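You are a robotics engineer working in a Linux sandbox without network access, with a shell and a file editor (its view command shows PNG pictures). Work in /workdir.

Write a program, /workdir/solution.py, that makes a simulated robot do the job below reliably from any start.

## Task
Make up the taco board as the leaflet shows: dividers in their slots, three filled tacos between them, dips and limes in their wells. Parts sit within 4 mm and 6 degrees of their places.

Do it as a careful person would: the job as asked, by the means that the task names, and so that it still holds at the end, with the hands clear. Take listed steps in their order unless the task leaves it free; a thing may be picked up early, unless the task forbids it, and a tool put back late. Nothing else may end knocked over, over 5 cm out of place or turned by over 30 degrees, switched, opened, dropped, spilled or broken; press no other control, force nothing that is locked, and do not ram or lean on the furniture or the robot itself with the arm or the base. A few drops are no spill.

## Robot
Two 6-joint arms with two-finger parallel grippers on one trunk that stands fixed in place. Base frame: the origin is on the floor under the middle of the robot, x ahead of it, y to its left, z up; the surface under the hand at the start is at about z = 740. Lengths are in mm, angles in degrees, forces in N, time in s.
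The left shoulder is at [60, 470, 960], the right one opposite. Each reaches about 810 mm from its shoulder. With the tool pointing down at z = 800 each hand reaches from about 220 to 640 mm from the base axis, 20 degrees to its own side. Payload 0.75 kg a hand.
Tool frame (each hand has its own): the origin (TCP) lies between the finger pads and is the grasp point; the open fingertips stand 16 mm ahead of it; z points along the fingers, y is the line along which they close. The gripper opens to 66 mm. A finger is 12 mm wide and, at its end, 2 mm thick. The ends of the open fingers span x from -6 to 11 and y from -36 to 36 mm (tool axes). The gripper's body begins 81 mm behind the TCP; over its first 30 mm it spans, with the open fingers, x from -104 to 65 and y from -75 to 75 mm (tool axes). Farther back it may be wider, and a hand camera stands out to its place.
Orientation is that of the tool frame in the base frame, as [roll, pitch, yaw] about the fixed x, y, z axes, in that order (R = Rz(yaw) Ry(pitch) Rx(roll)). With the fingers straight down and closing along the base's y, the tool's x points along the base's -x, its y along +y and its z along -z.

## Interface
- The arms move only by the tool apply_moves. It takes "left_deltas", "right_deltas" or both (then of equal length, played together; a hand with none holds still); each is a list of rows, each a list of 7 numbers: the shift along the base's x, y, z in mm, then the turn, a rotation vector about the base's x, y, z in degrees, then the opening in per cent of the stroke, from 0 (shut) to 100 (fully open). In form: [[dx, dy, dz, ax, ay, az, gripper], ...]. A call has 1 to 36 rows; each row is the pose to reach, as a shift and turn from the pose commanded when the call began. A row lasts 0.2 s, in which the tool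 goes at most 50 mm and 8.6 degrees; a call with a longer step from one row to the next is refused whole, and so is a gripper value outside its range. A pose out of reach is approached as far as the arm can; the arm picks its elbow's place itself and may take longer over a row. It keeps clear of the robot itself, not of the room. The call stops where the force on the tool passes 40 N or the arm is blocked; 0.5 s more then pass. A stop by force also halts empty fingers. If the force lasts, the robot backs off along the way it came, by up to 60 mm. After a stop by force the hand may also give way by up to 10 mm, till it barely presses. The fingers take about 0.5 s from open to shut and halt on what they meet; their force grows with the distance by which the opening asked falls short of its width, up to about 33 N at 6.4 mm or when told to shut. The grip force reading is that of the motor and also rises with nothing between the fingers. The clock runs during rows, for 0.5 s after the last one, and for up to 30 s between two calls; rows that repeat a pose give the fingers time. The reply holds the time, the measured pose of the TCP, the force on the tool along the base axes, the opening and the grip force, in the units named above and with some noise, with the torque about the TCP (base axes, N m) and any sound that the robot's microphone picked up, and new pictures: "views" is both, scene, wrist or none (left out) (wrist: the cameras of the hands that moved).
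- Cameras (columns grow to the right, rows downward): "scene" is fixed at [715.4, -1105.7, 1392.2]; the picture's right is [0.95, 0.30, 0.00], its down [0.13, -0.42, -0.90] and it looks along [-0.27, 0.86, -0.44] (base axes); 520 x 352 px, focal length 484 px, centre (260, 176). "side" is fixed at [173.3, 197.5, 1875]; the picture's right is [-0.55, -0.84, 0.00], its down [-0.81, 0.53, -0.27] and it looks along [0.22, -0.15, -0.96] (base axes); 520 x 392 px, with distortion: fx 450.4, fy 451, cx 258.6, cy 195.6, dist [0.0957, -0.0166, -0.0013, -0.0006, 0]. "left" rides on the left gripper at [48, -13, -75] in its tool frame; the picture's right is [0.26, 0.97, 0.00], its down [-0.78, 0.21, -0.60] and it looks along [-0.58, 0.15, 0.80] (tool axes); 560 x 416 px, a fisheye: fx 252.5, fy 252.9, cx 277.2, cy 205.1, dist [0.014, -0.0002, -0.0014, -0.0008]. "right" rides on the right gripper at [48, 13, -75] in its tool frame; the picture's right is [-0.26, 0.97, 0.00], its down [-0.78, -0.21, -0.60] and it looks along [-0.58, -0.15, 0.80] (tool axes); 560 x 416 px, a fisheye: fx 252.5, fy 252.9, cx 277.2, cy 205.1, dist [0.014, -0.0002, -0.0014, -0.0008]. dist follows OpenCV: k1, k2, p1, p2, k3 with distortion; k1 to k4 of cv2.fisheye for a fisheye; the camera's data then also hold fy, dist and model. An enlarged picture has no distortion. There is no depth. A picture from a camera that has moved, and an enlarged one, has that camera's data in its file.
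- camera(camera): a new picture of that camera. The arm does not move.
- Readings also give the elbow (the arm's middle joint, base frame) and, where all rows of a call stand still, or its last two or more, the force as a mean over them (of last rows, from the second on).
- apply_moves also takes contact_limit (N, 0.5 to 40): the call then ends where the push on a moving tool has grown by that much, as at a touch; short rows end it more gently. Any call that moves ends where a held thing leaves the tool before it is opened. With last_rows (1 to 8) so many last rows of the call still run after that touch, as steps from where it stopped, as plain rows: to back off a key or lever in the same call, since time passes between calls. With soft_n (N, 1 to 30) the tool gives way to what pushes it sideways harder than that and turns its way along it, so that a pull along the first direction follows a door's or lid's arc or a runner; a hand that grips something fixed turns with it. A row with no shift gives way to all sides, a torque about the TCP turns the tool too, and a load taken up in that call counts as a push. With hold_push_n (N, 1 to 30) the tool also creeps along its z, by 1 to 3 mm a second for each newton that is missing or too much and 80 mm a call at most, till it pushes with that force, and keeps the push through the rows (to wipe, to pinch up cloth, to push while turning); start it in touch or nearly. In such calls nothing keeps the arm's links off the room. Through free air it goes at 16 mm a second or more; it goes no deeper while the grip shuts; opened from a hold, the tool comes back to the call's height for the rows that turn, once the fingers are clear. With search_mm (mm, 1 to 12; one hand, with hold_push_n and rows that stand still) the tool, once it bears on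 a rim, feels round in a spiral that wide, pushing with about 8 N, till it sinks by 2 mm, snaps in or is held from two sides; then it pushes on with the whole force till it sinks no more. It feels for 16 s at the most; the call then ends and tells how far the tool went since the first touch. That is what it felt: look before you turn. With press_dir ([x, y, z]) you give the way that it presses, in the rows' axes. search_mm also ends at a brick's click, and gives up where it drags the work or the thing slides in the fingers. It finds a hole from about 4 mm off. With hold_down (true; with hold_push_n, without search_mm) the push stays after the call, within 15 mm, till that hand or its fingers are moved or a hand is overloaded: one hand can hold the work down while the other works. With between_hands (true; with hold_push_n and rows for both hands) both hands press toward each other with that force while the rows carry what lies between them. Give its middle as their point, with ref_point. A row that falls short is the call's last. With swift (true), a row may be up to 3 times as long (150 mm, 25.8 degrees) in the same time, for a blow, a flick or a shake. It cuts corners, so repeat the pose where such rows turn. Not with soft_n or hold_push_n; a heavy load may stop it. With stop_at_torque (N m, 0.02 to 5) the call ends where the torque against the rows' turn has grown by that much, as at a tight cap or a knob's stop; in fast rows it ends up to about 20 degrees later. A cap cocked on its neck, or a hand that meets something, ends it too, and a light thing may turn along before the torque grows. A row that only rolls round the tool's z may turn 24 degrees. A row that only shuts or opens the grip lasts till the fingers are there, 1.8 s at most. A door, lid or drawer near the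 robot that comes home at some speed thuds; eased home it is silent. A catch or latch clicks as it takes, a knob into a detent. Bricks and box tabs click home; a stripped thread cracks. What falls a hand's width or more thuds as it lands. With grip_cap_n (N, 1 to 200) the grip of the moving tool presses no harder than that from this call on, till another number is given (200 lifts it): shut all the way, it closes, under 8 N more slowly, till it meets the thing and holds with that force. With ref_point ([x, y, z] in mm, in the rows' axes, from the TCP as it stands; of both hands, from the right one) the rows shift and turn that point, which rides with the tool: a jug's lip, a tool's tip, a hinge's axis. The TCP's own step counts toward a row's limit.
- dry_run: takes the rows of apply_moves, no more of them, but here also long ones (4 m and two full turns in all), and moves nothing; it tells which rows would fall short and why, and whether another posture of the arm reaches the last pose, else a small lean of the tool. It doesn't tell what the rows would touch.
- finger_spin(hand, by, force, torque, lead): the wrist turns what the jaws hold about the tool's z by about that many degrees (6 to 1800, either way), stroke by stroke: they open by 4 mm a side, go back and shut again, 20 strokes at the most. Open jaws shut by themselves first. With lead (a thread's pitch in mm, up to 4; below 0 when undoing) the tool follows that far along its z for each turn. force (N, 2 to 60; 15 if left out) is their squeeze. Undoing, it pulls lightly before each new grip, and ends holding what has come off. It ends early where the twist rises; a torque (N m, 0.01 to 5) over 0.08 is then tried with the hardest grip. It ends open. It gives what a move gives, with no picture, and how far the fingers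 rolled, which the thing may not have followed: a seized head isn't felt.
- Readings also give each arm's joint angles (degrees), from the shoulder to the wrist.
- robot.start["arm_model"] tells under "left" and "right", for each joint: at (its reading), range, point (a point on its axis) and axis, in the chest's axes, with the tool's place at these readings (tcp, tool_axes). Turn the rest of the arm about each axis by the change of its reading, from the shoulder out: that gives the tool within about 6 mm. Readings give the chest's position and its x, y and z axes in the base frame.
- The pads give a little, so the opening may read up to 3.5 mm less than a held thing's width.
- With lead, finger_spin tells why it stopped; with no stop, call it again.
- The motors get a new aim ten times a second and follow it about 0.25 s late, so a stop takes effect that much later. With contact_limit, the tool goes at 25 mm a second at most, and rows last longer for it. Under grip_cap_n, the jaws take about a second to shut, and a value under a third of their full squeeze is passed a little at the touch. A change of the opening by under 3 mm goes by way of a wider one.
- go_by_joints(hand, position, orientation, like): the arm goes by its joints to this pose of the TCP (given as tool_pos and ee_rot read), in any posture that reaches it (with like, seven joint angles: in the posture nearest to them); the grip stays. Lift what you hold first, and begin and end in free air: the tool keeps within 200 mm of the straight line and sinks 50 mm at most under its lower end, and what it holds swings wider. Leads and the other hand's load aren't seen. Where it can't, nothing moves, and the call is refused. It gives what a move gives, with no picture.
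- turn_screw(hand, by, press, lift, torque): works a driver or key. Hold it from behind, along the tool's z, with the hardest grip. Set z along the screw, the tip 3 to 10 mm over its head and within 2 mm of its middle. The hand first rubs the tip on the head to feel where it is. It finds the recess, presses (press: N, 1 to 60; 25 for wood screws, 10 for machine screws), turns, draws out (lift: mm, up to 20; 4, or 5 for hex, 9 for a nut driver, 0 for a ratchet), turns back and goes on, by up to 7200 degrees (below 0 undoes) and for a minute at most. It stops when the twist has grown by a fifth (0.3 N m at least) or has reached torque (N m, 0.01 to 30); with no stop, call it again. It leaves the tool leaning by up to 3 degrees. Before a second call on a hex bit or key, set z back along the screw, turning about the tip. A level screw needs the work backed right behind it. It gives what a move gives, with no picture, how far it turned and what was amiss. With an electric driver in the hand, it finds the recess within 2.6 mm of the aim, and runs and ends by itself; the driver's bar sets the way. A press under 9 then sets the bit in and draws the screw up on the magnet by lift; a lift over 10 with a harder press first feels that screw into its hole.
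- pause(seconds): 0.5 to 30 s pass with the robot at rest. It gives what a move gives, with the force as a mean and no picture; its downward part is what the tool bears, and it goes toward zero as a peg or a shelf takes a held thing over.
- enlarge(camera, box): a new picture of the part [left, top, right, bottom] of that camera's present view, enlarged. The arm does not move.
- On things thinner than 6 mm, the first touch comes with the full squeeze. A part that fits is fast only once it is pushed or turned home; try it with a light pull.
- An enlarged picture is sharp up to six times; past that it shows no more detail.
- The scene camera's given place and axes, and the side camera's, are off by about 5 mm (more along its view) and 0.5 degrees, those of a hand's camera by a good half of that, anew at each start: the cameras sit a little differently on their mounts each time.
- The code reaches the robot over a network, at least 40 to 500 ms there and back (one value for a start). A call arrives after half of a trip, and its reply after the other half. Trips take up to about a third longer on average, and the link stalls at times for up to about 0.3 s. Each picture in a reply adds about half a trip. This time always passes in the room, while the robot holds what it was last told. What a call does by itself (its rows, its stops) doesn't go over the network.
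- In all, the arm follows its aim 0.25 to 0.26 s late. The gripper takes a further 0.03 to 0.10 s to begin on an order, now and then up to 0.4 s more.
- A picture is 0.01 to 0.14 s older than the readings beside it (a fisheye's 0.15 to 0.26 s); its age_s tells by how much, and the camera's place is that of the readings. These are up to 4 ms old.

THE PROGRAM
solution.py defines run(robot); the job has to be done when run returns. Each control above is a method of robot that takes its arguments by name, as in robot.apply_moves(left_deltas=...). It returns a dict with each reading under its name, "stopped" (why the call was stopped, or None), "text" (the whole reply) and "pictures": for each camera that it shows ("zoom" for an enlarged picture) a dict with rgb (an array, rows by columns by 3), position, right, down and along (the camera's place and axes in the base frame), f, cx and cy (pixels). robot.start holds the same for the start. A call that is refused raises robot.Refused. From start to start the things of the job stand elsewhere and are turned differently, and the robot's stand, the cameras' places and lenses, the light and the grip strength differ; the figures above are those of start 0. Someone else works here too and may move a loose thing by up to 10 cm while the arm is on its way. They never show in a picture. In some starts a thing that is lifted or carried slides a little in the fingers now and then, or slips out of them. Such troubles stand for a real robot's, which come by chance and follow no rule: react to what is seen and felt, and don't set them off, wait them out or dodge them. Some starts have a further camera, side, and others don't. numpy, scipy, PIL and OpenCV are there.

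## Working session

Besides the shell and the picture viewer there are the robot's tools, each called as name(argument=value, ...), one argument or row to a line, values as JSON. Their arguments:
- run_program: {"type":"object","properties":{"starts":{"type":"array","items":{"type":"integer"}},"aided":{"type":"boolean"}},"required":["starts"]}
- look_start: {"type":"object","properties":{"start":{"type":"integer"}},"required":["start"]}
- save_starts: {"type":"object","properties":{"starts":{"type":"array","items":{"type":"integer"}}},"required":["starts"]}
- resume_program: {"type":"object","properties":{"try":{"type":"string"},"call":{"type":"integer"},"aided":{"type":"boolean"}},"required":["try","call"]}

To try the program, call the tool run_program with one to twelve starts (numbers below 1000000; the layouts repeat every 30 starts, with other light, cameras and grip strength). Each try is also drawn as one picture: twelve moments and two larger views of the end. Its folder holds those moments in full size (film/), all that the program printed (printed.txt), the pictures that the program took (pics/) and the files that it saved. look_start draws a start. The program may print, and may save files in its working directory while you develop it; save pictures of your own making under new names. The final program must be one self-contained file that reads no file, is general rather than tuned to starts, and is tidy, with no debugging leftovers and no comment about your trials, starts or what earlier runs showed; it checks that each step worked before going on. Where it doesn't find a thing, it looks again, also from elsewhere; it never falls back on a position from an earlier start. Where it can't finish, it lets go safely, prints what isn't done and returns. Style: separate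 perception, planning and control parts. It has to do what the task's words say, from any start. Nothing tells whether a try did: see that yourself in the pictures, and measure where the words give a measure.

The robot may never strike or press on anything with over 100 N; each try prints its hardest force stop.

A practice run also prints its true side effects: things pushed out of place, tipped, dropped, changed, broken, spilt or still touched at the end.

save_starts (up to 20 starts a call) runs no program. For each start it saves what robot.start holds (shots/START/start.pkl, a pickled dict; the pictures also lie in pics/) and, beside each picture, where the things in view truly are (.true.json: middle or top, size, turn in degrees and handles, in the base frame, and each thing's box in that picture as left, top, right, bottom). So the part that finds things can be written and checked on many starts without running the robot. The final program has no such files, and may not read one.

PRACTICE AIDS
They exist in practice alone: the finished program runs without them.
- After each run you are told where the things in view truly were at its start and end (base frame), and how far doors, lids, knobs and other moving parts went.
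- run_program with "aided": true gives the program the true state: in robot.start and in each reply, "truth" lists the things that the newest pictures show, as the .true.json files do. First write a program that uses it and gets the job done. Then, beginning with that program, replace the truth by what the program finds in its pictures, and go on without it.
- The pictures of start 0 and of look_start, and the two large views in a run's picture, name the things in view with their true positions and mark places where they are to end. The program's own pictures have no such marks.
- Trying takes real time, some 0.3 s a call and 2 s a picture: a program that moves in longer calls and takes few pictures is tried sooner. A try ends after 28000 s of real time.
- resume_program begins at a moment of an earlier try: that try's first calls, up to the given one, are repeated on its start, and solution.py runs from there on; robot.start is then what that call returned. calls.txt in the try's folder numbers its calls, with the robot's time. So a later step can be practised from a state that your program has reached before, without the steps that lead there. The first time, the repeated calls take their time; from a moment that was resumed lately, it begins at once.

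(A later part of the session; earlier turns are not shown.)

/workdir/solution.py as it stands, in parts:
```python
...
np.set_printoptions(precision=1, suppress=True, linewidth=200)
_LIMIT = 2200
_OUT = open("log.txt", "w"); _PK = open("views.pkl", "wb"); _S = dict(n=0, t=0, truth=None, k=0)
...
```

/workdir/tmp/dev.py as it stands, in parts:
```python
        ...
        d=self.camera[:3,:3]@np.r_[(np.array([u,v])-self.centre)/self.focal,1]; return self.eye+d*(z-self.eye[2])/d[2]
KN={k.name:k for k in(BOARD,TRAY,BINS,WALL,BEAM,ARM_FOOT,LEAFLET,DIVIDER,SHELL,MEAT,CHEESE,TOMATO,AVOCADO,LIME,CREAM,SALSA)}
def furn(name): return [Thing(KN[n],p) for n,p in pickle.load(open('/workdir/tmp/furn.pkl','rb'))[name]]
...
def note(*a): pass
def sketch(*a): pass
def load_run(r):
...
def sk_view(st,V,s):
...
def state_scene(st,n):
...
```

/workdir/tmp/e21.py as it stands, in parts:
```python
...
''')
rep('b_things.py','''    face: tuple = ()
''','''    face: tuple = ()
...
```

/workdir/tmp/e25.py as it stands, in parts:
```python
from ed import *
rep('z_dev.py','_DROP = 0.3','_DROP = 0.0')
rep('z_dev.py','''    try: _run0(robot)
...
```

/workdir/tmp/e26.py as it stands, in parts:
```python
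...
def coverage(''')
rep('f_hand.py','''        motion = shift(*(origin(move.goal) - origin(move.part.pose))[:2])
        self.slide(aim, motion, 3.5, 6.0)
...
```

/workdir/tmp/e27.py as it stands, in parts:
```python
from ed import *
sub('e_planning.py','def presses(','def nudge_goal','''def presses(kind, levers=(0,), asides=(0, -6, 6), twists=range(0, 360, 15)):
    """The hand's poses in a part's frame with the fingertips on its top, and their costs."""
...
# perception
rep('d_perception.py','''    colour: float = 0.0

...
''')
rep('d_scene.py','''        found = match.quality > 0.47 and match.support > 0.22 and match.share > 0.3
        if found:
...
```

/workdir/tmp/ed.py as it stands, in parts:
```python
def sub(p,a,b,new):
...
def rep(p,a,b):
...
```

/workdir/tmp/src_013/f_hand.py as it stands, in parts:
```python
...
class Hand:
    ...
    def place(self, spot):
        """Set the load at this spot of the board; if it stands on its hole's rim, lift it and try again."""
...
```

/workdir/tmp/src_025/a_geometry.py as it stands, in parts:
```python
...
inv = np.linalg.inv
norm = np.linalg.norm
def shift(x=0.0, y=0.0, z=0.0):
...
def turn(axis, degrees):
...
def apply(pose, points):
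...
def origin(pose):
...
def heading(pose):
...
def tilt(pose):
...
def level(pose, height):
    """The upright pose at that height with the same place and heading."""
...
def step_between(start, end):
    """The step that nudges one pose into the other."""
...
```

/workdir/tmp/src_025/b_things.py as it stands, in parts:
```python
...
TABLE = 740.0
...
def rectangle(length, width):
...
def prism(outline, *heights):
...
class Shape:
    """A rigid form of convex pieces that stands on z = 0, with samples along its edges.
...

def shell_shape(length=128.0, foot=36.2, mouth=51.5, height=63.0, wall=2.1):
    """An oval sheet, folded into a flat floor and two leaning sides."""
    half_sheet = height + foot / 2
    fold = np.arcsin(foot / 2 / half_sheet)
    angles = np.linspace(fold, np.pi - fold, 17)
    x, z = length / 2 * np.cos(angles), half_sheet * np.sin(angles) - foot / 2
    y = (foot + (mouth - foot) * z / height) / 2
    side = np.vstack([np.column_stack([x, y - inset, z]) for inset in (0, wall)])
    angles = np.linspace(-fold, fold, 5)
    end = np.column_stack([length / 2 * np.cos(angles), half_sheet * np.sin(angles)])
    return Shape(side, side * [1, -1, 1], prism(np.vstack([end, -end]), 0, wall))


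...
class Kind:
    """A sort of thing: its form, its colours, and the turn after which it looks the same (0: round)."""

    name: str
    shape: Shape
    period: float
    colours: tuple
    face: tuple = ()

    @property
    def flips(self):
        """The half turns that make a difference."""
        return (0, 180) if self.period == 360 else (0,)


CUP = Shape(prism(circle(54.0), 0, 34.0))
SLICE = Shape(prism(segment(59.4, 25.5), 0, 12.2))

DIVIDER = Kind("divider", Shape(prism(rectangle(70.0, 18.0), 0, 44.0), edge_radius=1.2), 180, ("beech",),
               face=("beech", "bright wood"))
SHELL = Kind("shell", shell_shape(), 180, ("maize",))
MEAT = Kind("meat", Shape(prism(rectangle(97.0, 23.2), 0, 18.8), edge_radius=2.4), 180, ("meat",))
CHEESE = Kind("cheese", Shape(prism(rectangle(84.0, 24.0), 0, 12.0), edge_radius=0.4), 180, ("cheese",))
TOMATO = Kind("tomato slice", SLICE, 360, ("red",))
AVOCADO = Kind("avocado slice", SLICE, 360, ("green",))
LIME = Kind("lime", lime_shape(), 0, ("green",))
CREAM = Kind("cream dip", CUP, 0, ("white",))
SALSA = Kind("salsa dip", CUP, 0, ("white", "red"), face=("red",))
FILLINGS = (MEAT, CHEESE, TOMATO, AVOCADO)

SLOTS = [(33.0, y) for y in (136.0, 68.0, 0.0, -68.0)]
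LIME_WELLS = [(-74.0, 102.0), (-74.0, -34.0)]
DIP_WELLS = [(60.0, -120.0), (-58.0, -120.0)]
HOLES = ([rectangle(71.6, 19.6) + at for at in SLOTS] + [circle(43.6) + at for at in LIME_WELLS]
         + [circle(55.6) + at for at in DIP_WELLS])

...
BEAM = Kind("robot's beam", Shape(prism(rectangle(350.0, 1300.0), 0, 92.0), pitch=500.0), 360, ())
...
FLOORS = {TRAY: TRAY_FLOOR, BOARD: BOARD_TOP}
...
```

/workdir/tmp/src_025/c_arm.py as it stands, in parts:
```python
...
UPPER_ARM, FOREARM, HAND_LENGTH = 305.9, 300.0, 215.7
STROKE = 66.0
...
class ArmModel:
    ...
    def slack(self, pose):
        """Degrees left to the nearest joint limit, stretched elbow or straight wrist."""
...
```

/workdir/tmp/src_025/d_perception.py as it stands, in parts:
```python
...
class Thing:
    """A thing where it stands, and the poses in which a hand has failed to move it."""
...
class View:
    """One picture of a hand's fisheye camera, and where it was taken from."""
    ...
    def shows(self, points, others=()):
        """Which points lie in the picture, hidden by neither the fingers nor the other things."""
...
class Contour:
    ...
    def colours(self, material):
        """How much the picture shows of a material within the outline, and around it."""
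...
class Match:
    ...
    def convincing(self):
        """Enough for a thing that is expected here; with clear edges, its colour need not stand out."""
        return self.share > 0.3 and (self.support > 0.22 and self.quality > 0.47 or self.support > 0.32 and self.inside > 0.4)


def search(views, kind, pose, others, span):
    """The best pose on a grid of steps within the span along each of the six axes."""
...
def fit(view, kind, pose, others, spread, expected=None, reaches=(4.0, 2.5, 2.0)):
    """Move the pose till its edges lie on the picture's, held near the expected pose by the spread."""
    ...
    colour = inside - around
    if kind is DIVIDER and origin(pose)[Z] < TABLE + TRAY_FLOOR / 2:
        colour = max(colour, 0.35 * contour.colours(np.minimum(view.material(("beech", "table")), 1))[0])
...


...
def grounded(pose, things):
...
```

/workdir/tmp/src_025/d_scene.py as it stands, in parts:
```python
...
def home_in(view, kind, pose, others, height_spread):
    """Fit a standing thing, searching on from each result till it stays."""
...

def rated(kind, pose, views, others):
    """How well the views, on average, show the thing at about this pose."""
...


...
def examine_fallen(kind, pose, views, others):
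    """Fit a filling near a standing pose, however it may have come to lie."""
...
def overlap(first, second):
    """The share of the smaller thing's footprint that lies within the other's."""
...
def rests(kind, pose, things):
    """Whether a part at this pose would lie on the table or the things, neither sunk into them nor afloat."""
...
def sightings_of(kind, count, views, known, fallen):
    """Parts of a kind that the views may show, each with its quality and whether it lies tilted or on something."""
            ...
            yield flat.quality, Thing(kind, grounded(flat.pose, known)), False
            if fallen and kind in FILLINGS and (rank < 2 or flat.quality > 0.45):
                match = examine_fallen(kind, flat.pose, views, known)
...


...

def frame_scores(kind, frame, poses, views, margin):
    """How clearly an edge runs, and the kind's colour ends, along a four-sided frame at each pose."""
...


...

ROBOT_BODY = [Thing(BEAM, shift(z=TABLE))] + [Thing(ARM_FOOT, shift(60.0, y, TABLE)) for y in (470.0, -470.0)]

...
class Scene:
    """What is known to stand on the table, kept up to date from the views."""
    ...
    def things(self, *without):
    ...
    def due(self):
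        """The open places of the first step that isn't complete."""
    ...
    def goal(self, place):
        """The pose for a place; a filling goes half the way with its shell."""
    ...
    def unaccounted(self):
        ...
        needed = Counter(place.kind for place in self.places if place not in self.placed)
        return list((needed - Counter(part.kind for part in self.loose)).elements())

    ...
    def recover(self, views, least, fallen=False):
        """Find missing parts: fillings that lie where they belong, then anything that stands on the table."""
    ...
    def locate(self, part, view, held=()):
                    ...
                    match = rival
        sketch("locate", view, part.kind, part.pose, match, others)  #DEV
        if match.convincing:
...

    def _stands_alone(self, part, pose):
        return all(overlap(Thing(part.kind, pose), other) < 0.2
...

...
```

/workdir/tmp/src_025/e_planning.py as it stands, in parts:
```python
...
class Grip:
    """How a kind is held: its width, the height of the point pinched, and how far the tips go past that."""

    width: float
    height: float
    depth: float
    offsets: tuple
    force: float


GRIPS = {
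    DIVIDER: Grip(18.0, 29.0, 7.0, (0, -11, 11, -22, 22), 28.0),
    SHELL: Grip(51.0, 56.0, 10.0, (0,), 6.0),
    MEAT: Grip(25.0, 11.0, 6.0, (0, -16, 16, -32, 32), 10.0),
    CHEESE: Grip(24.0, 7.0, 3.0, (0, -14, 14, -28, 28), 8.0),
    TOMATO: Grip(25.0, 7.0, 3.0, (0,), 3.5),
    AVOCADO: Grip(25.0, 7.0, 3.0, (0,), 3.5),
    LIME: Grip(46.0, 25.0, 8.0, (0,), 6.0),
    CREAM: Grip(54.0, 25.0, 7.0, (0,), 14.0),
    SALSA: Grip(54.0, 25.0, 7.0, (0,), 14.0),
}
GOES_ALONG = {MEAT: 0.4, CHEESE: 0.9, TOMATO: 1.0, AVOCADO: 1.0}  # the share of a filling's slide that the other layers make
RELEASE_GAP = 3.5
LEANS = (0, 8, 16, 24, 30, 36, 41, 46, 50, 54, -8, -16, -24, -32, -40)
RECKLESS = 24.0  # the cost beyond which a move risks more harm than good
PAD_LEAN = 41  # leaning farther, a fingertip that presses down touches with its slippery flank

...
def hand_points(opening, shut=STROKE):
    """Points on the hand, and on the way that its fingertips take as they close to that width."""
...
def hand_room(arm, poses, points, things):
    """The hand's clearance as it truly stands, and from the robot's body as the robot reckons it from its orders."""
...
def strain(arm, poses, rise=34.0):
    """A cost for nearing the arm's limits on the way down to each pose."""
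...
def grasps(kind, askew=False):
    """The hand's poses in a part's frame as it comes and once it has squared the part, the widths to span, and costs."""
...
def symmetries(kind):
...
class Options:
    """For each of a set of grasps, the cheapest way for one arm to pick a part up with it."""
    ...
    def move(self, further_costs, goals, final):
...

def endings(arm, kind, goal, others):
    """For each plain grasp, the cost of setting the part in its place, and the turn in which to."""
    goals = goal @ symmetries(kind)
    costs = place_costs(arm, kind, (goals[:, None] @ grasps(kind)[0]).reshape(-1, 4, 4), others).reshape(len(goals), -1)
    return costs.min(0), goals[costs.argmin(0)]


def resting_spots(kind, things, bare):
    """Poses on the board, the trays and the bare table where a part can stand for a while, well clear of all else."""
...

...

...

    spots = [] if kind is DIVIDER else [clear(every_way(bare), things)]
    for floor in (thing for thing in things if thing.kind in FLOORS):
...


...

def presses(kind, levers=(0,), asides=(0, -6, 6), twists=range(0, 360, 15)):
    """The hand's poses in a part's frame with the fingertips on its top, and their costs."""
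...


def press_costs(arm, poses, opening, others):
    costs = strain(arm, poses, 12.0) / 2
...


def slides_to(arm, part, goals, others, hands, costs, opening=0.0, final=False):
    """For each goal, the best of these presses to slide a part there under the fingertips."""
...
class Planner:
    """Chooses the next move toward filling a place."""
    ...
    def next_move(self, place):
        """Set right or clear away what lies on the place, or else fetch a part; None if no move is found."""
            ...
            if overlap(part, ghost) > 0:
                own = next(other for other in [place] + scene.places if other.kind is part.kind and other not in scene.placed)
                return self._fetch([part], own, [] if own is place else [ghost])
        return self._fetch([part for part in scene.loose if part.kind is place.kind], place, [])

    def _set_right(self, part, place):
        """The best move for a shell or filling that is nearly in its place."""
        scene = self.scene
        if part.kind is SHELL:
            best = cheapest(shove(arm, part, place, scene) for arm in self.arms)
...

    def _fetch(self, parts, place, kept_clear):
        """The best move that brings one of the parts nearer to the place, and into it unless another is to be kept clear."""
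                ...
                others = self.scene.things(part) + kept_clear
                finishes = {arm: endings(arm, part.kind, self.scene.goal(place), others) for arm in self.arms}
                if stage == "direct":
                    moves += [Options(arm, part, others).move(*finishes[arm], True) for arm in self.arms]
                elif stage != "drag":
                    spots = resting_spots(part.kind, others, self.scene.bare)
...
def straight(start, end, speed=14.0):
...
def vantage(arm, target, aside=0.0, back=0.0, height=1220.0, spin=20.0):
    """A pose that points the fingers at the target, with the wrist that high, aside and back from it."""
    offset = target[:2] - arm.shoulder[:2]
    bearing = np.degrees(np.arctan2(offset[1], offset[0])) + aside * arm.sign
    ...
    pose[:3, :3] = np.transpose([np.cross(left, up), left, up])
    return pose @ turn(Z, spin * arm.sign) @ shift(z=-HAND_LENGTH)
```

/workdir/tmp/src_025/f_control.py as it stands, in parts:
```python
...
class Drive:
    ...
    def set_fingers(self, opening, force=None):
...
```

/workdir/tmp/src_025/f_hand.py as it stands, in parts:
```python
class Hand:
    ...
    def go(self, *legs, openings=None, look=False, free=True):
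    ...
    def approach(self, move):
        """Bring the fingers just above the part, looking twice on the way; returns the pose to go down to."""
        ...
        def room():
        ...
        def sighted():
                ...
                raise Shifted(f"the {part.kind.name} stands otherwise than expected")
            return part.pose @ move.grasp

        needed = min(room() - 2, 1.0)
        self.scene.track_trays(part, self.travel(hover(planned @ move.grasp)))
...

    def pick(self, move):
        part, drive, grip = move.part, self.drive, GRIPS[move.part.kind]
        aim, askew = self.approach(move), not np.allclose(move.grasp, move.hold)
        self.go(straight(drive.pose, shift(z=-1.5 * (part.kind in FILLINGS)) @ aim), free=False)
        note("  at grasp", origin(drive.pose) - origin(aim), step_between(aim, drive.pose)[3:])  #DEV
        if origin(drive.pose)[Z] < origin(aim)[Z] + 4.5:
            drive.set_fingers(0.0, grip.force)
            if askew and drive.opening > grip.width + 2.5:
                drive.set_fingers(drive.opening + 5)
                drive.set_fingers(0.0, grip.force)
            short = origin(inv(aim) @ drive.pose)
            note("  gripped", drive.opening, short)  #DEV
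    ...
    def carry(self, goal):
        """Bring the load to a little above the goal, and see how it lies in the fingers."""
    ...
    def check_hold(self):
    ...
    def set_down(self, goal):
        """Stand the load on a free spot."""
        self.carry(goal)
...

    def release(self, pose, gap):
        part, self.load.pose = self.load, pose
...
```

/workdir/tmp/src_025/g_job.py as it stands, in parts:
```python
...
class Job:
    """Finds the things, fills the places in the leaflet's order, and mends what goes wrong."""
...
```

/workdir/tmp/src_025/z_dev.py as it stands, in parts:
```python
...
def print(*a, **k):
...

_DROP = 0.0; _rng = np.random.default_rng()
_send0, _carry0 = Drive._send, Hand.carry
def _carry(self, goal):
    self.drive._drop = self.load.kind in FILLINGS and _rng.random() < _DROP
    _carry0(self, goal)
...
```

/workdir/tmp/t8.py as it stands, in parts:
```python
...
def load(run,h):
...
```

```bash
cd /workdir && ls runs/024_*304 runs/024_*304/film; cat tmp/sk.py tmp/mont.py; grep -n -B3 -A3 'slipped out' runs/024_*304/log.txt runs/025_*317/log.txt | cut -c1-220 | head -40
```

```text
runs/024_start304:
calls.txt
film
film.png
log.txt
pics
printed.txt
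solution.py
views.pkl

runs/024_start304/film:
00_0s.png
01_30s.png
02_60s.png
03_108s.png
04_162s.png
05_207s.png
06_257s.png
07_320s.png
08_400s.png
09_556s.png
10_693s.png
11_834s.png
from dev import *
ims=[]; size=int(os.environ.get('S',300))
for a in sys.argv[1:]:
    if '_' in a: st,V,S=load_run(a); continue
    if a[0]=='n': ims.append(cv2.resize(V[int(a[1:])]['picture']['rgb'][:,72:488,::-1],(size,size),interpolation=cv2.INTER_AREA)); continue
    s=S[int(a)]; v,k,oth=sk_view(st,V,s); ims.append(sk_draw(v,k,s['pose'],oth,f"#{a} {s['tag']} {s['support']:.2f}",size))
mont(ims,'tmp/a.png',min(len(ims),1800//size))
import sys, cv2, numpy as np
def mont(files, out, cols=2, scale=1.0):
    ims=[cv2.imread(f) if isinstance(f,str) else f for f in files]
    if scale!=1: ims=[cv2.resize(i,None,fx=scale,fy=scale,interpolation=cv2.INTER_AREA if scale<1 else cv2.INTER_CUBIC) for i in ims]
    h=max(i.shape[0] for i in ims); w=max(i.shape[1] for i in ims)
    rows=(len(ims)+cols-1)//cols
    M=np.zeros((rows*h,cols*w,3),np.uint8)
    for k,i in enumerate(ims):
        M[k//cols*h:k//cols*h+i.shape[0], k%cols*w:k%cols*w+i.shape[1]]=i
    cv2.imwrite(out,M)
if __name__=='__main__':
    mont(sys.argv[4:], sys.argv[1], int(sys.argv[2]), float(sys.argv[3]))
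runs/024_start304/log.txt-223-[149 556s]   gripped 29.6 [ 1.9  5.3 -1. ]
runs/024_start304/log.txt-224-[150 561s]   !! stopped in row 19 (left hand): the held thing left the tool; the commanded pose is now the measured one
runs/024_start304/log.txt-225-[151 562s]   opened 19.9 [ 1.6 -2.4 -0.7]
runs/024_start304/log.txt:226:[152 567s] PRINT Looking again: the meat slipped out of the fingers.
runs/024_start304/log.txt-227-[155 583s]   fallen meat [544. 251. 764.] 0.0 0.0 flat 0.0
runs/024_start304/log.txt-228-[155 583s]   fallen meat [604.4  67.5 749.9] 8.09 0.48 flat 0.28
runs/024_start304/log.txt-229-[155 583s]   fallen meat [544.7 251.5 764.2] 0.0 0.0 flat 1.06
--
runs/025_start317/log.txt-85-[74 282s]   gripped 16.7 [-0.5  2.1 -1. ]
runs/025_start317/log.txt-86-[75 284s]   !! stopped in row 11 (right hand): the held thing left the tool; the commanded pose is now the measured one
runs/025_start317/log.txt-87-[76 286s]   opened 4.1 [-0.1 -0.  -0.2]
runs/025_start317/log.txt:88:[77 290s] PRINT Looking again: the divider slipped out of the fingers.
runs/025_start317/log.txt-89-[94 361s] found cheese [ 356.4 -140.8  740. ] 10.57 0.0 1.35
runs/025_start317/log.txt-90-[94 361s] found shell [556.6 411.4 744. ] -179.43 0.0 1.24
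runs/025_start317/log.txt-91-[94 361s] found avocado slice [ 637.1 -397.3  744. ] 84.1 0.0 1.23
```

```bash
cd /workdir && cat > tmp/e30.py <<'E'
from ed import *
rep('d_scene.py','''def rated(kind''','''def gauge(view, kind, pose, others):
    """Fit a standing thing at any height, as an arm knows its own only to some millimetres."""
    start = search([view], kind, pose, others, [4, 4, 8, 0, 0, 0])
    return fit(view, kind, start, others, [8, 8, 4, 0.1, 0.1, 7 if kind.period else 1e-2], pose, (4.0, 2.5, 2.0, 2.0))


def rated(kind''')
rep('d_scene.py','''        sketch("locate", view''','''        if not match.convincing:
            match = gauge(view, part.kind, match.pose, others)
        sketch("locate", view''')
rep('d_scene.py','''    def _stands_alone(''','''    def as_seen(self, part, view):
        """A part's pose for the hand to go by; a filling on the table or a tray is so low that its height must be gauged."""
        if part.kind in FILLINGS and self._stands_alone(part, part.pose):
            match = gauge(view, part.kind, part.pose, self.things(part))
            note("   gauged", step_between(part.pose, match.pose), match.support)  #DEV
            if match.convincing and norm(origin(match.pose) - origin(part.pose)) < 7:
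                return match.pose
        return part.pose

    def _stands_alone(''')
rep('d_perception.py','return self.share > 0.3 and','return self.share > 0.2 and')
rep('f_hand.py','''            return part.pose @ move.grasp

''','''            return self.scene.as_seen(part, self.view) @ move.grasp

''')
sub('f_hand.py','''        aim, askew = self.approach(move), not''','''            short = origin(inv(aim)''','''        aim, askew = self.approach(move), not np.allclose(move.grasp, move.hold)
        self.go(straight(drive.pose, shift(z=-grip.plunge) @ aim), free=False)
        note("  at grasp", origin(drive.pose) - origin(aim), step_between(aim, drive.pose)[3:])  #DEV
        if origin(drive.pose)[Z] < origin(aim)[Z] + 4.5:
            self.squeeze(grip, askew)
''')
rep('f_hand.py','''    def pick(self, move):''','''    def squeeze(self, grip, askew):
        """Shut the fingers; if they stall, as on the table or on a part that is askew, ease them and shut them again."""
        drive = self.drive
        drive.set_fingers(0.0, grip.force)
        if drive.opening > grip.width + 2.5:
            note("  stalled", drive.opening)  #DEV
            drive.set_fingers(drive.opening + 5)
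            self.go(straight(drive.pose, shift(z=1.0 if askew else 2.5) @ drive.pose), free=False)
            drive.set_fingers(0.0, grip.force)

    def pick(self, move):''')
sub('e_planning.py','''    """How a kind is held: its width''','''GOES_ALONG''','''    """How a kind is held: its width, the height of the point pinched, and how far the tips go past that.

    The plunge is how much farther down to go for a kind that looks nearer than it is.
    """

    width: float
    height: float
    depth: float
    offsets: tuple
    force: float
    plunge: float = 0.0


GRIPS = {
    DIVIDER: Grip(18.0, 29.0, 7.0, (0, -11, 11, -22, 22), 28.0),
    SHELL: Grip(51.0, 56.0, 10.0, (0,), 6.0),
    MEAT: Grip(25.0, 11.0, 6.0, (0, -16, 16, -32, 32), 10.0, plunge=1.8),
    CHEESE: Grip(24.0, 7.0, 3.0, (0, -14, 14, -28, 28), 8.0, plunge=1.8),
    TOMATO: Grip(25.0, 7.0, 3.0, (0,), 3.5, plunge=0.5),
    AVOCADO: Grip(25.0, 7.0, 3.0, (0,), 3.5, plunge=0.5),
    LIME: Grip(46.0, 25.0, 8.0, (0,), 6.0),
    CREAM: Grip(54.0, 25.0, 7.0, (0,), 14.0),
    SALSA: Grip(54.0, 25.0, 7.0, (0,), 14.0),
}
''')
sub('e_planning.py','''    """A pose that points the fingers at the target''','''    offset = target''','''    """A pose within the robot's width that points the fingers at the target, with the wrist that high, aside and back."""
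''')
rep('e_planning.py','''    return pose @ turn(Z, spin * arm.sign) @ shift(z=-HAND_LENGTH)''','''    pose = pose @ turn(Z, spin * arm.sign) @ shift(z=-HAND_LENGTH)
    juts_out = (arm.sign * apply(pose, hand_points(STROKE))[:, Y]).max() > BEAM.shape.size[Y] / 2
    return vantage(arm, target, aside - 4, back, height, spin) if juts_out and aside > -60 else pose''')
E
cd tmp && python3 e30.py && cd .. && cat > tmp/t19.py <<'E'
from dev import *
st,V,S=load_run('025_start313'); arms,sc=state_scene(st,100)
for a in arms:
  for x,y,spin in Job.SURVEY[a.side]:
    print(a.side,x,y,[ (int(abs(apply(p:=vantage(a,np.array([x,y,TABLE]),s,spin=spin),hand_points(66))[:,1]).max()),int(a.slack(p))) for s in (0,-14,12)])
for k,s in S.items():
    if s['kind']=='lime' and s['tag']=='locate':
        v,kind,oth=sk_view(st,V,s); m=home_in(v,kind,s['expected'],oth,0.5); g=gauge(v,kind,m.pose,oth)
        if not m.convincing: print(k,s['side'],origin(s['expected']),'%.2f %.2f %.2f'%(m.support,m.colour,m.inside),step_between(m.pose,g.pose)[:3],'%.2f %.2f %.2f'%(g.support,g.colour,g.inside),g.convincing)
E
python3 tmp/t19.py
```

```text
right 290 -80 [(156, 12), (116, 8), (203, 11)]
right 500 -150 [(238, 3), (165, 2), (310, 1)]
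right 720 -230 [(356, 15), (267, 16), (453, 14)]
right 520 -400 [(477, 10), (395, 9), (555, 9)]
right 320 -400 [(477, 19), (433, 19), (522, 18)]
left 290 60 [(136, 16), (96, 5), (184, 15)]
left 620 130 [(261, 18), (183, 18), (351, 17)]
left 520 330 [(406, 14), (327, 13), (486, 13)]
left 540 560 [(636, 13), (548, 12), (636, 13)]
left 330 600 [(647, 25), (626, 24), (647, 25)]
left 310 330 [(408, 25), (366, 24), (450, 24)]
213 right [ 709.85 -311.87  740.  ] 0.18 0.81 0.81 [ 5.97  0.07 -8.69] 0.63 0.85 0.85 True
223 right [ 710.16 -311.35  740.  ] 0.19 0.83 0.83 [ 3.8  -2.34 -6.92] 0.66 0.86 0.86 True
224 right [ 710.56 -311.25  740.  ] 0.22 0.83 0.83 [ 3.62  3.93 -7.77] 0.61 0.85 0.85 True
226 right [ 712.48 -312.17  740.  ] 0.20 0.66 0.66 [-2.27  0.14 -6.96] 0.65 0.62 0.62 True
228 right [ 710.54 -312.69  740.  ] 0.26 0.30 0.30 [-0.31 -0.45 -6.68] 0.60 0.30 0.30 True
229 right [ 710.32 -311.7   740.  ] 0.20 0.90 0.90 [ 4.08  0.08 -7.64] 0.67 0.92 0.92 True
230 right [ 710.51 -311.47  740.  ] 0.19 0.34 0.34 [ 4.11 -4.3  -6.02] 0.55 0.35 0.35 True
232 right [ 711.77 -313.13  740.  ] 0.20 0.73 0.73 [-1.23  1.87 -6.11] 0.57 0.72 0.72 True
234 right [ 710.4  -312.57  740.  ] 0.23 0.25 0.25 [ 0.02  0.13 -4.94] 0.58 0.27 0.27 True
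235 right [ 710.24 -311.27  740.  ] 0.22 0.75 0.75 [ 4.23  4.59 -7.67] 0.61 0.78 0.78 True
236 right [ 710.47 -311.14  740.  ] 0.22 0.34 0.34 [ 8.79 -6.03 -5.86] 0.54 0.38 0.38 True
237 right [ 710.4  -311.43  740.  ] 0.18 0.85 0.85 [ 4.18 -0.93 -7.8 ] 0.69 0.87 0.87 True
239 right [ 712.1  -311.83  740.  ] 0.21 0.66 0.66 [-2.   -0.44 -7.14] 0.67 0.62 0.62 True
240 right [ 710.83 -311.12  740.  ] 0.20 0.88 0.88 [ 3.9   1.09 -8.07] 0.66 0.90 0.90 True
242 right [ 710.7  -310.64  740.  ] 0.17 0.81 0.81 [ 3.11 -1.96 -5.63] 0.64 0.83 0.83 True
244 right [ 710.51 -313.55  740.  ] 0.20 0.58 0.58 [-1.06  1.82 -6.93] 0.56 0.52 0.52 True
```

```bash
cd /workdir && cat > tmp/e31.py <<'E'
from ed import *
sub('d_scene.py','''    def as_seen(''','''    def _stands_alone(''','''    def as_seen(self, part, view):
        """A part's pose for the hand to go by: if it stands alone, at the height that the view shows."""
        if self._stands_alone(part, part.pose):
            match = gauge(view, part.kind, part.pose, self.things(part))
            note("   gauged", step_between(part.pose, match.pose), match.support)  #DEV
            if match.convincing and match.share > 0.5 and norm(origin(match.pose) - origin(part.pose)) < 11:
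                return shift(z=-LOOMING.get(part.kind, 0.0)) @ match.pose
        return part.pose

''')
rep('d_scene.py','''ROBOT_BODY = [''','''# How much nearer each kind looks than it is, as light colours spread into dark ones.
LOOMING = {SHELL: -1.0, MEAT: 1.8, CHEESE: 1.8, TOMATO: 0.5, AVOCADO: 0.5, LIME: -1.0, SALSA: 1.2, CREAM: 1.2}

ROBOT_BODY = [''')
sub('e_planning.py','''    """How a kind is held: its width''','''GOES_ALONG''','''    """How a kind is held: its width, the height of the point pinched, and how far the tips go past that."""

    width: float
    height: float
    depth: float
    offsets: tuple
    force: float


GRIPS = {
    DIVIDER: Grip(18.0, 29.0, 7.0, (0, -11, 11, -22, 22), 28.0),
    SHELL: Grip(51.0, 56.0, 10.0, (0,), 6.0),
    MEAT: Grip(25.0, 11.0, 6.0, (0, -16, 16, -32, 32), 10.0),
    CHEESE: Grip(24.0, 7.0, 3.0, (0, -14, 14, -28, 28), 8.0),
    TOMATO: Grip(25.0, 7.0, 3.0, (0,), 3.5),
    AVOCADO: Grip(25.0, 7.0, 3.0, (0,), 3.5),
    LIME: Grip(46.0, 25.0, 8.0, (0,), 6.0),
    CREAM: Grip(54.0, 25.0, 7.0, (0,), 14.0),
    SALSA: Grip(54.0, 25.0, 7.0, (0,), 14.0),
}
''')
rep('f_hand.py','shift(z=-grip.plunge) @ aim','aim')
rep('z_dev.py','''self.drive._drop = self.load.kind in FILLINGS and _rng.random() < _DROP''','''self.drive._drop = _rng.random() < _DROP.get(self.load.kind.name, 0)''')
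rep('z_dev.py','_DROP = 0.0;','_DROP = {};')
E
cd tmp && python3 e31.py && cd .. && cat tmp/x_top.py; cat build.sh; for d in runs/016_start{33,37,42,90} runs/019_start33 runs/020_start{34,48,62} runs/024_start{300,304,319} runs/025_start{311,317,318}; do grep -h 'left the tool' $d/log.txt | sed 's/.*stopped in row \([0-9]*\).*/\1/' | tr '\n' ' '; done
```

```text
def _truth_meat(near):
    L = [t for t in (_S["truth"] or []) if t["name"] == "taco meat portion"]
    t = min(L, key=lambda t: norm(np.array(t["centre"][:2]) - near[:2])); return np.array([*t["centre"], t["yaw"], t.get("tilt", 0)])
def _exp(job):
    sc, arm = job.scene, job.arms[0]; hand = job.use(arm); drive = hand.drive
    part = max((p for p in sc.loose if p.kind is MEAT), key=lambda p: tilt(p.pose))
    for how, way in _TRIALS:
        flat = shift(*part.middle[:2], 765.0) @ turn(Z, heading(part.pose))
        flat = min((flat, flat @ turn(Z, 180)), key=lambda p: strain(arm, p[None])[0])
        hand.travel(hover(flat)); hand.check(part); flat = shift(*(part.middle - origin(flat))[:2]) @ flat
        before = _truth_meat(part.middle)
        if how == "press":
            aim = flat @ shift(y=4 * way); drive.set_fingers(0.0, 10.0); hand.go(straight(drive.pose, shift(z=9) @ aim)); drive.settle(shift(z=9) @ aim, 1.0)
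            hand.slide(aim, shift(*flat[:2, Y] * 22 * way), 2.0, 4.0); hand.let_go(0.0)
        if how == "side":
            aim = flat @ shift(0, -18 * way, -4); drive.set_fingers(0.0, 10.0); hand.go(straight(drive.pose, shift(z=14) @ aim)); hand.go(straight(drive.pose, aim)); drive.settle(aim, 1.0)
            hand.go(straight(drive.pose, aim @ shift(0, 32 * way, 6), 6.0), free=False); hand.let_go(0.0)
        if how == "inner":
            aim = flat @ shift(0, 12 * way, -8); drive.set_fingers(52.0, 10.0); hand.go(straight(drive.pose, shift(z=18) @ aim)); hand.go(straight(drive.pose, aim)); drive.settle(aim, 1.0)
            hand.go(straight(drive.pose, aim @ shift(0, 26 * way, 11), 6.0), free=False); hand.let_go(52.0)
        after = _truth_meat(part.middle); _print("TRIAL", how, way, before, after, flush=True)
        if abs(after[4] - 90) > 45: break
        part.pose = shift(*(after - before)[:2]) @ part.pose
    raise RuntimeError("done")
Job.make_up = _exp
#!/bin/bash
cd /workdir
if [ "$1" = final ]; then cat src/[a-y]_*.py | grep -v '#DEV' > solution.py; else cat src/[a-z]_*.py > solution.py; fi
python3 -m py_compile solution.py && wc -l solution.py
20 23 18 20 12 22 22 21 21 12 18 19 11 26 11 20 
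```

```bash
cd /workdir && export OMP_NUM_THREADS=1 && S=420 python3 tmp/sk.py 024_start304 n152 n154 025_start317 n77 n79
```

```text
(no output)
```

View /workdir/tmp/a.png

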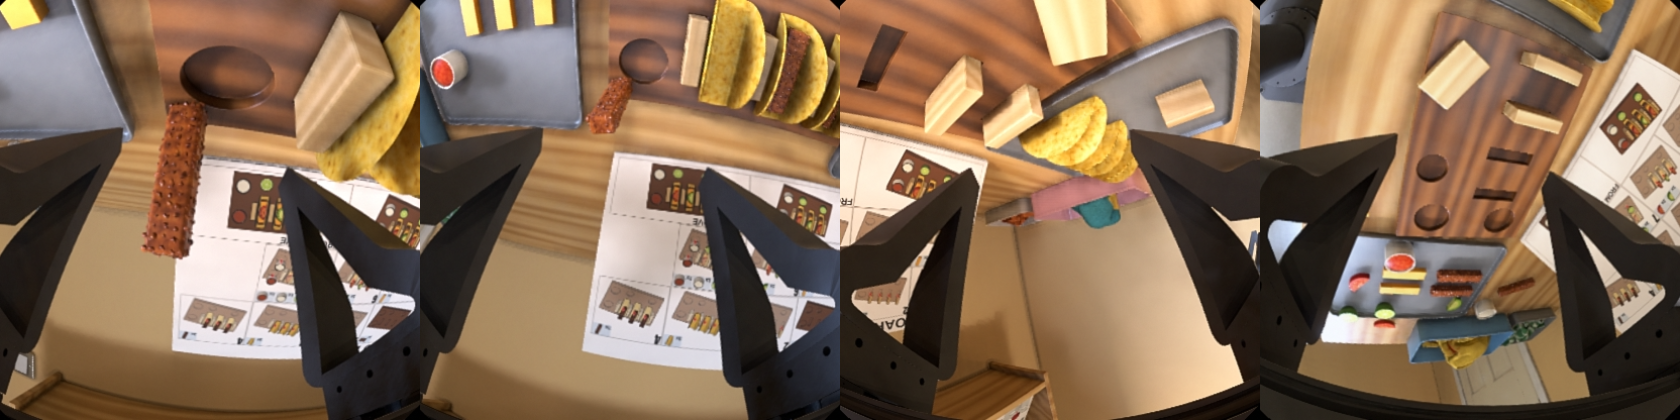

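```bash
cd /workdir && cat > tmp/e32.py <<'E'
from ed import *
rep('b_things.py','''def shell_shape(''','''def block(length, width, height, edge_radius):
    return Shape(prism(rectangle(length, width), 0, height), edge_radius=edge_radius)


def shell_shape(''')
sub('b_things.py','''    """A sort of thing: its form''','''    @property
    def flips''','''    """A sort of thing: its form, its colours, and the turn after which it looks the same (0: round).

    A toppled part counts as a kind of its own; righted is what a quarter turn about its y axis makes of it.
    """

    name: str
    shape: Shape
    period: float
    colours: tuple
    face: tuple = ()
    righted: "Kind" = None

    @property
    def upright(self):
        return self.righted.upright if self.righted else self

    def tipped(self, way):
        """The pose of a toppled part, after a quarter turn that way, in the frame of what it has become."""
        length, width, height = self.shape.size
        return (turn(Z, 0 if width == self.righted.shape.size[Y] else 90) @ shift(z=length / 2)
                @ turn(Y, 90 * way) @ shift(z=-height / 2))

''')
sub('b_things.py','DIVIDER = Kind("divider"','TOMATO = Kind','''DIVIDER = Kind("divider", block(70.0, 18.0, 44.0, 1.2), 180, ("beech",), face=("beech", "bright wood"))
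SHELL = Kind("shell", shell_shape(), 180, ("maize",))
MEAT = Kind("meat", block(97.0, 23.2, 18.8, 2.4), 180, ("meat",))
CHEESE = Kind("cheese", block(84.0, 24.0, 12.0, 0.4), 180, ("cheese",))
''')
rep('b_things.py','''FILLINGS = (MEAT, CHEESE, TOMATO, AVOCADO)
''','''FILLINGS = (MEAT, CHEESE, TOMATO, AVOCADO)

UPENDED_DIVIDER = replace(DIVIDER, name="upended divider", shape=block(44.0, 18.0, 70.0, 1.2), righted=DIVIDER)
LYING_DIVIDER = replace(DIVIDER, name="lying divider", shape=block(70.0, 44.0, 18.0, 1.2), righted=UPENDED_DIVIDER)
UPENDED_MEAT = replace(MEAT, name="upended meat", shape=block(18.8, 23.2, 97.0, 2.4), righted=MEAT)
TOPPLED = (UPENDED_DIVIDER, LYING_DIVIDER, UPENDED_MEAT)
''')
rep('d_perception.py','if kind is DIVIDER and origin','if kind.upright is DIVIDER and origin')
sub('d_scene.py','''            if fallen and kind in FILLINGS and (rank''','''def frame_scores''','''            if fallen and (kind in FILLINGS or kind in (DIVIDER, LYING_DIVIDER)) and (rank < 2 or flat.quality > 0.45):
                match = examine_fallen(kind, flat.pose, views, known)
                lying = grounded(match.pose, known)
                note("  fallen", kind.name, origin(match.pose), tilt(match.pose), match.quality, "flat", flat.quality)  #DEV
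                if tilt(match.pose) < 7 and origin(match.pose)[Z] < origin(lying)[Z] + 6:
                    yield match.quality - 0.05, Thing(kind, lying), False
                elif match.quality > 0.9 and rests(kind, match.pose, known) and (kind in FILLINGS or tilt(match.pose) < 50):
                    yield min(match.quality - 0.2, 0.95), Thing(kind, match.pose), True


def detect(wanted, views, known, least, fallen=False):
    """Parts beside the known things, or fallen on to them, best first, of each kind as many as are wanted at most."""
    kinds = set(wanted) | {kind for kind in TOPPLED if fallen and kind.upright in wanted}
    sightings = [(quality - 0.1 * (kind in TOPPLED), *rest) for kind in kinds
                 for quality, *rest in sightings_of(kind, wanted.count(kind), views, known, fallen)]
    found, wanted = [], list(wanted)
    for quality, part, aloft in sorted(sightings, key=lambda sighting: -sighting[0]):
        rivals = [other for other in known + found
                  if other.kind not in FLOORS and (not aloft or part.kind.colours[0] in other.kind.colours)]
        if part.kind.upright in wanted and quality > least and all(overlap(part, other) < 0.2 + 0.3 * aloft for other in rivals):
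            wanted.remove(part.kind.upright)
            found.append(part)
            note("found", part.kind.name, origin(part.pose), heading(part.pose), tilt(part.pose), quality)  #DEV
    return found


''')
rep('d_scene.py','Counter(part.kind for part in self.loose)','Counter(part.kind.upright for part in self.loose)')
rep('e_planning.py','''    SALSA: Grip(54.0, 25.0, 7.0, (0,), 14.0),
''','''    SALSA: Grip(54.0, 25.0, 7.0, (0,), 14.0),
    UPENDED_DIVIDER: Grip(18.0, 45.0, 7.0, (0, -8, 8), 28.0),
    LYING_DIVIDER: Grip(44.0, 10.0, 5.0, (0, -11, 11, -22, 22), 28.0),
    UPENDED_MEAT: Grip(25.0, 66.0, 5.0, (-3, 3), 10.0),
''')
rep('e_planning.py','''    """For each plain grasp, the cost of setting the part in its place, and the turn in which to."""
''','''    """For each plain grasp, the cost of setting the part in its place, or of righting it, and the turn in which to."""
    hands = grasps(kind)[0]
    if kind in TOPPLED:
        return np.where(tipping_ways(hands) == 0, np.inf, 5.0), np.broadcast_to(goal, hands.shape)
''')
rep('e_planning.py','(goals[:, None] @ grasps(kind)[0])','(goals[:, None] @ hands)')
rep('e_planning.py','''def endings(''','''def tipping_ways(hands):
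    """For each grasp, the way of a quarter turn that leaves the hand leaning about as far the other way, or 0."""
    leans = -np.degrees(np.arcsin(hands[:, X, Z]))
    return (leans > 44) * 1 - (leans < -34)


def endings(''')
rep('e_planning.py','spots = [] if kind is DIVIDER else','spots = [] if kind.upright is DIVIDER else')
rep('e_planning.py','''def presses(kind''','''def rightings(part, finishes, spots, others):
    """Moves that give a toppled part a quarter turn about the closing line and stand it on a resting spot."""
    kind, righted = part.kind, part.kind.righted
    spots = (spots[:, None] @ symmetries(righted)).reshape(-1, 4, 4)
    for arm in finishes:
        start = Options(arm, part, others)
        ways = tipping_ways(start.holds)
        for grasp in [index for index in np.argsort(start.costs) if ways[index] and np.isfinite(start.costs[index])][:4]:
            goals = spots @ kind.tipped(ways[grasp])
            costs = press_costs(arm, goals @ start.holds[grasp], STROKE, others, 5.0 if kind is UPENDED_MEAT else 10.0)
            for index in np.argsort(costs)[:60:10]:
                resting = Thing(righted, spots[index])
                onward = min(Options(other, resting, others).move(*finishes[other], True).cost for other in finishes)
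                further = np.where(np.arange(len(ways)) == grasp, 2 * costs[index] + min(onward, 20) / 3, np.inf)
                yield start.move(further, [goals[index]] * len(ways), False)


def presses(kind''')
sub('e_planning.py','def press_costs(','def slides_to','''def press_costs(arm, poses, opening, others, room=3.0):
    """The cost of touching down at each pose, where the hand would like to have that much room."""
    costs = strain(arm, poses, 4 * room) / 2
    index = np.flatnonzero(np.isfinite(costs))
    costs[index] += 9 * np.maximum(1 - hand_room(arm, poses[index], hand_points(opening), others) / room, 0) ** 2
    return costs


''')
sub('e_planning.py','''                own = next(other for other in [place]''','''    def _set_right''','''                own = next(other for other in [place] + scene.places
                           if other.kind is part.kind.upright and other not in scene.placed)
                return self._fetch([part], own, [] if own is place else [ghost])
        parts = [part for part in scene.loose if part.kind.upright is place.kind]
        return (self._fetch([part for part in parts if part.kind in TOPPLED], place, [])
                or self._fetch([part for part in parts if part.kind not in TOPPLED], place, []))

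''')
sub('e_planning.py','''                finishes = {arm: endings(arm, part.kind''','''                elif stage != "drag":''','''                finishes = self._finishes(part.kind, place, others)
                if stage == "direct" and part.kind in TOPPLED:
                    spots = resting_spots(part.kind.righted, others, self.scene.bare)
                    moves += rightings(part, self._finishes(part.kind.righted, place, others), spots, others)
                elif stage == "direct":
                    moves += [Options(arm, part, others).move(*finishes[arm], True) for arm in self.arms]
''')
rep('e_planning.py','''    def _fetch(self''','''    def _finishes(self, kind, place, others):
        return {arm: endings(arm, kind, self.scene.goal(place), others) for arm in self.arms}

    def _fetch(self''')
sub('f_hand.py','''        """Stand the load on a free spot."""''','''    def release(''','''        """Stand the load on a free spot; a toppled part that has had its quarter turn counts as righted."""
        part = self.load
        self.carry(goal)
        self.check_hold()
        self.go(straight(self.drive.pose, shift(*origin(goal) - origin(part.pose)) @ self.drive.pose), free=False)
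        if part.kind in TOPPLED and tilt(goal) > 80:
            change = inv(part.kind.tipped(-goal[Z, X]))
            part.kind, part.pose, goal = part.kind.righted, part.pose @ change, goal @ change
        self.release(level(part.pose, origin(goal)[Z]), 10.0)

''')
rep('z_dev.py','''_DROP = {};''','''_SKIP = (); _due0 = Scene.due
Scene.due = lambda self: next(filter(None, ([p for p in s if p not in self.placed and p.kind.name not in _SKIP] for s in self.steps)), [])
_DROP = {};''')
E
cd tmp && python3 e32.py && cd .. && sed -i 's/CREAM,SALSA)}/CREAM,SALSA,*TOPPLED)}/' tmp/dev.py && cat > tmp/t20.py <<'E'
from dev import *
def note(*a):
    if a[0]=='found' or '-v' in sys.argv: print(*[round(float(x),2) if isinstance(x,float) else x for x in a])
def pm(m): print('move',m and (m.part.kind.name,m.arm.side,m.manner,m.final,round(m.cost,1),m.opening,origin(m.goal).round(),round(tilt(m.goal)),Rotation.from_matrix(m.grasp[:3,:3]).as_euler('ZXY',True).round(),origin(m.grasp).round()))
def again(run,n,views,kind):
    st,V,S=load_run(run); arms,sc=state_scene(st,n); A={a.side:a for a in arms}
    L=[l for l in open(glob.glob(f'runs/{run}*/log.txt')[0]) if '] move' in l and int(l[1:].split()[0])<=n][-1]; at=np.array(L.split('[')[2].split(']')[0].split(),float)
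    sc.loose.remove(min(sc.loose,key=lambda p:norm(origin(p.pose)-at)))
    vs=[View(A[V[k]['side']],V[k]['joints'],V[k]['opening'],V[k]['picture']) for k in views if k in V]
    t=time.time(); sc.recover(vs,0.7,True); print('t',time.time()-t,len(vs))
    for _ in range(4):
        t=time.time(); m=Planner(arms,sc).next_move(sc.due()[0]); pm(m); print('t',time.time()-t)
        if not m or m.final: break
        p=m.part; p.pose=m.goal
        if tilt(m.goal)>80: p.kind,p.pose=p.kind.righted,m.goal@inv(p.kind.tipped(-m.goal[Z,X]))
if __name__=='__main__':
    again('025_start317',74,range(78,82),DIVIDER); again('024_start304',149,range(153,156),MEAT)
E
export OMP_NUM_THREADS=1; python3 tmp/t20.py
```

```text
t 5.030186653137207 3
move ('lying divider', 'right', 'carry', False, np.float64(4.7), np.float64(58.0), array([ 377., -217.,  779.]), 90, array([ -0.,   0., -46.]), array([4., 0., 8.]))
t 6.869799852371216
move ('upended divider', 'right', 'carry', False, np.float64(3.5), np.float64(32.0), array([598., -63., 786.]), 90, array([-0.,  0., 40.]), array([-4.,  0., 41.]))
t 3.4382576942443848
move ('divider', 'right', 'carry', True, np.float64(2.7), np.float64(32.0), array([573.,   4., 754.]), 0, array([ -0.,   0., -41.]), array([-6.,  0., 25.]))
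t 0.2978172302246094
t 2.181858539581299 3
move ('upended meat', 'left', 'carry', False, np.float64(3.3), np.float64(39.0), array([415., 530., 753.]), 90, array([ -0.,   0., -46.]), array([ 1.,  0., 64.]))
t 11.739343643188477
move ('meat', 'left', 'carry', True, np.float64(2.6), np.float64(39.0), array([544., 182., 768.]), 0, array([180.,   0.,   0.]), array([0., 0., 5.]))
t 0.7325901985168457
```

```bash
cd /workdir && cat > tmp/xb.sh <<'E'
#!/bin/bash
# experiment build: xb.sh DROPDICT SKIPTUPLE [limit]
cd /workdir; ./build.sh; python3 - "$1" "$2" "${3:-2200}" <<'P'
import sys
s=open('solution.py').read().replace('_DROP = {};','_DROP = %s;'%sys.argv[1]).replace('_SKIP = ();','_SKIP = %s;'%sys.argv[2]).replace('_LIMIT = 2200','_LIMIT = '+sys.argv[3]); open('solution.py','w').write(s)
P
E
chmod +x tmp/xb.sh; tmp/xb.sh "{'divider':0.45,'lime':0.55,'salsa dip':.55,'cream dip':.55}" "('shell','meat','cheese','tomato slice','avocado slice')" 1500
```

```text
2343 solution.py
```

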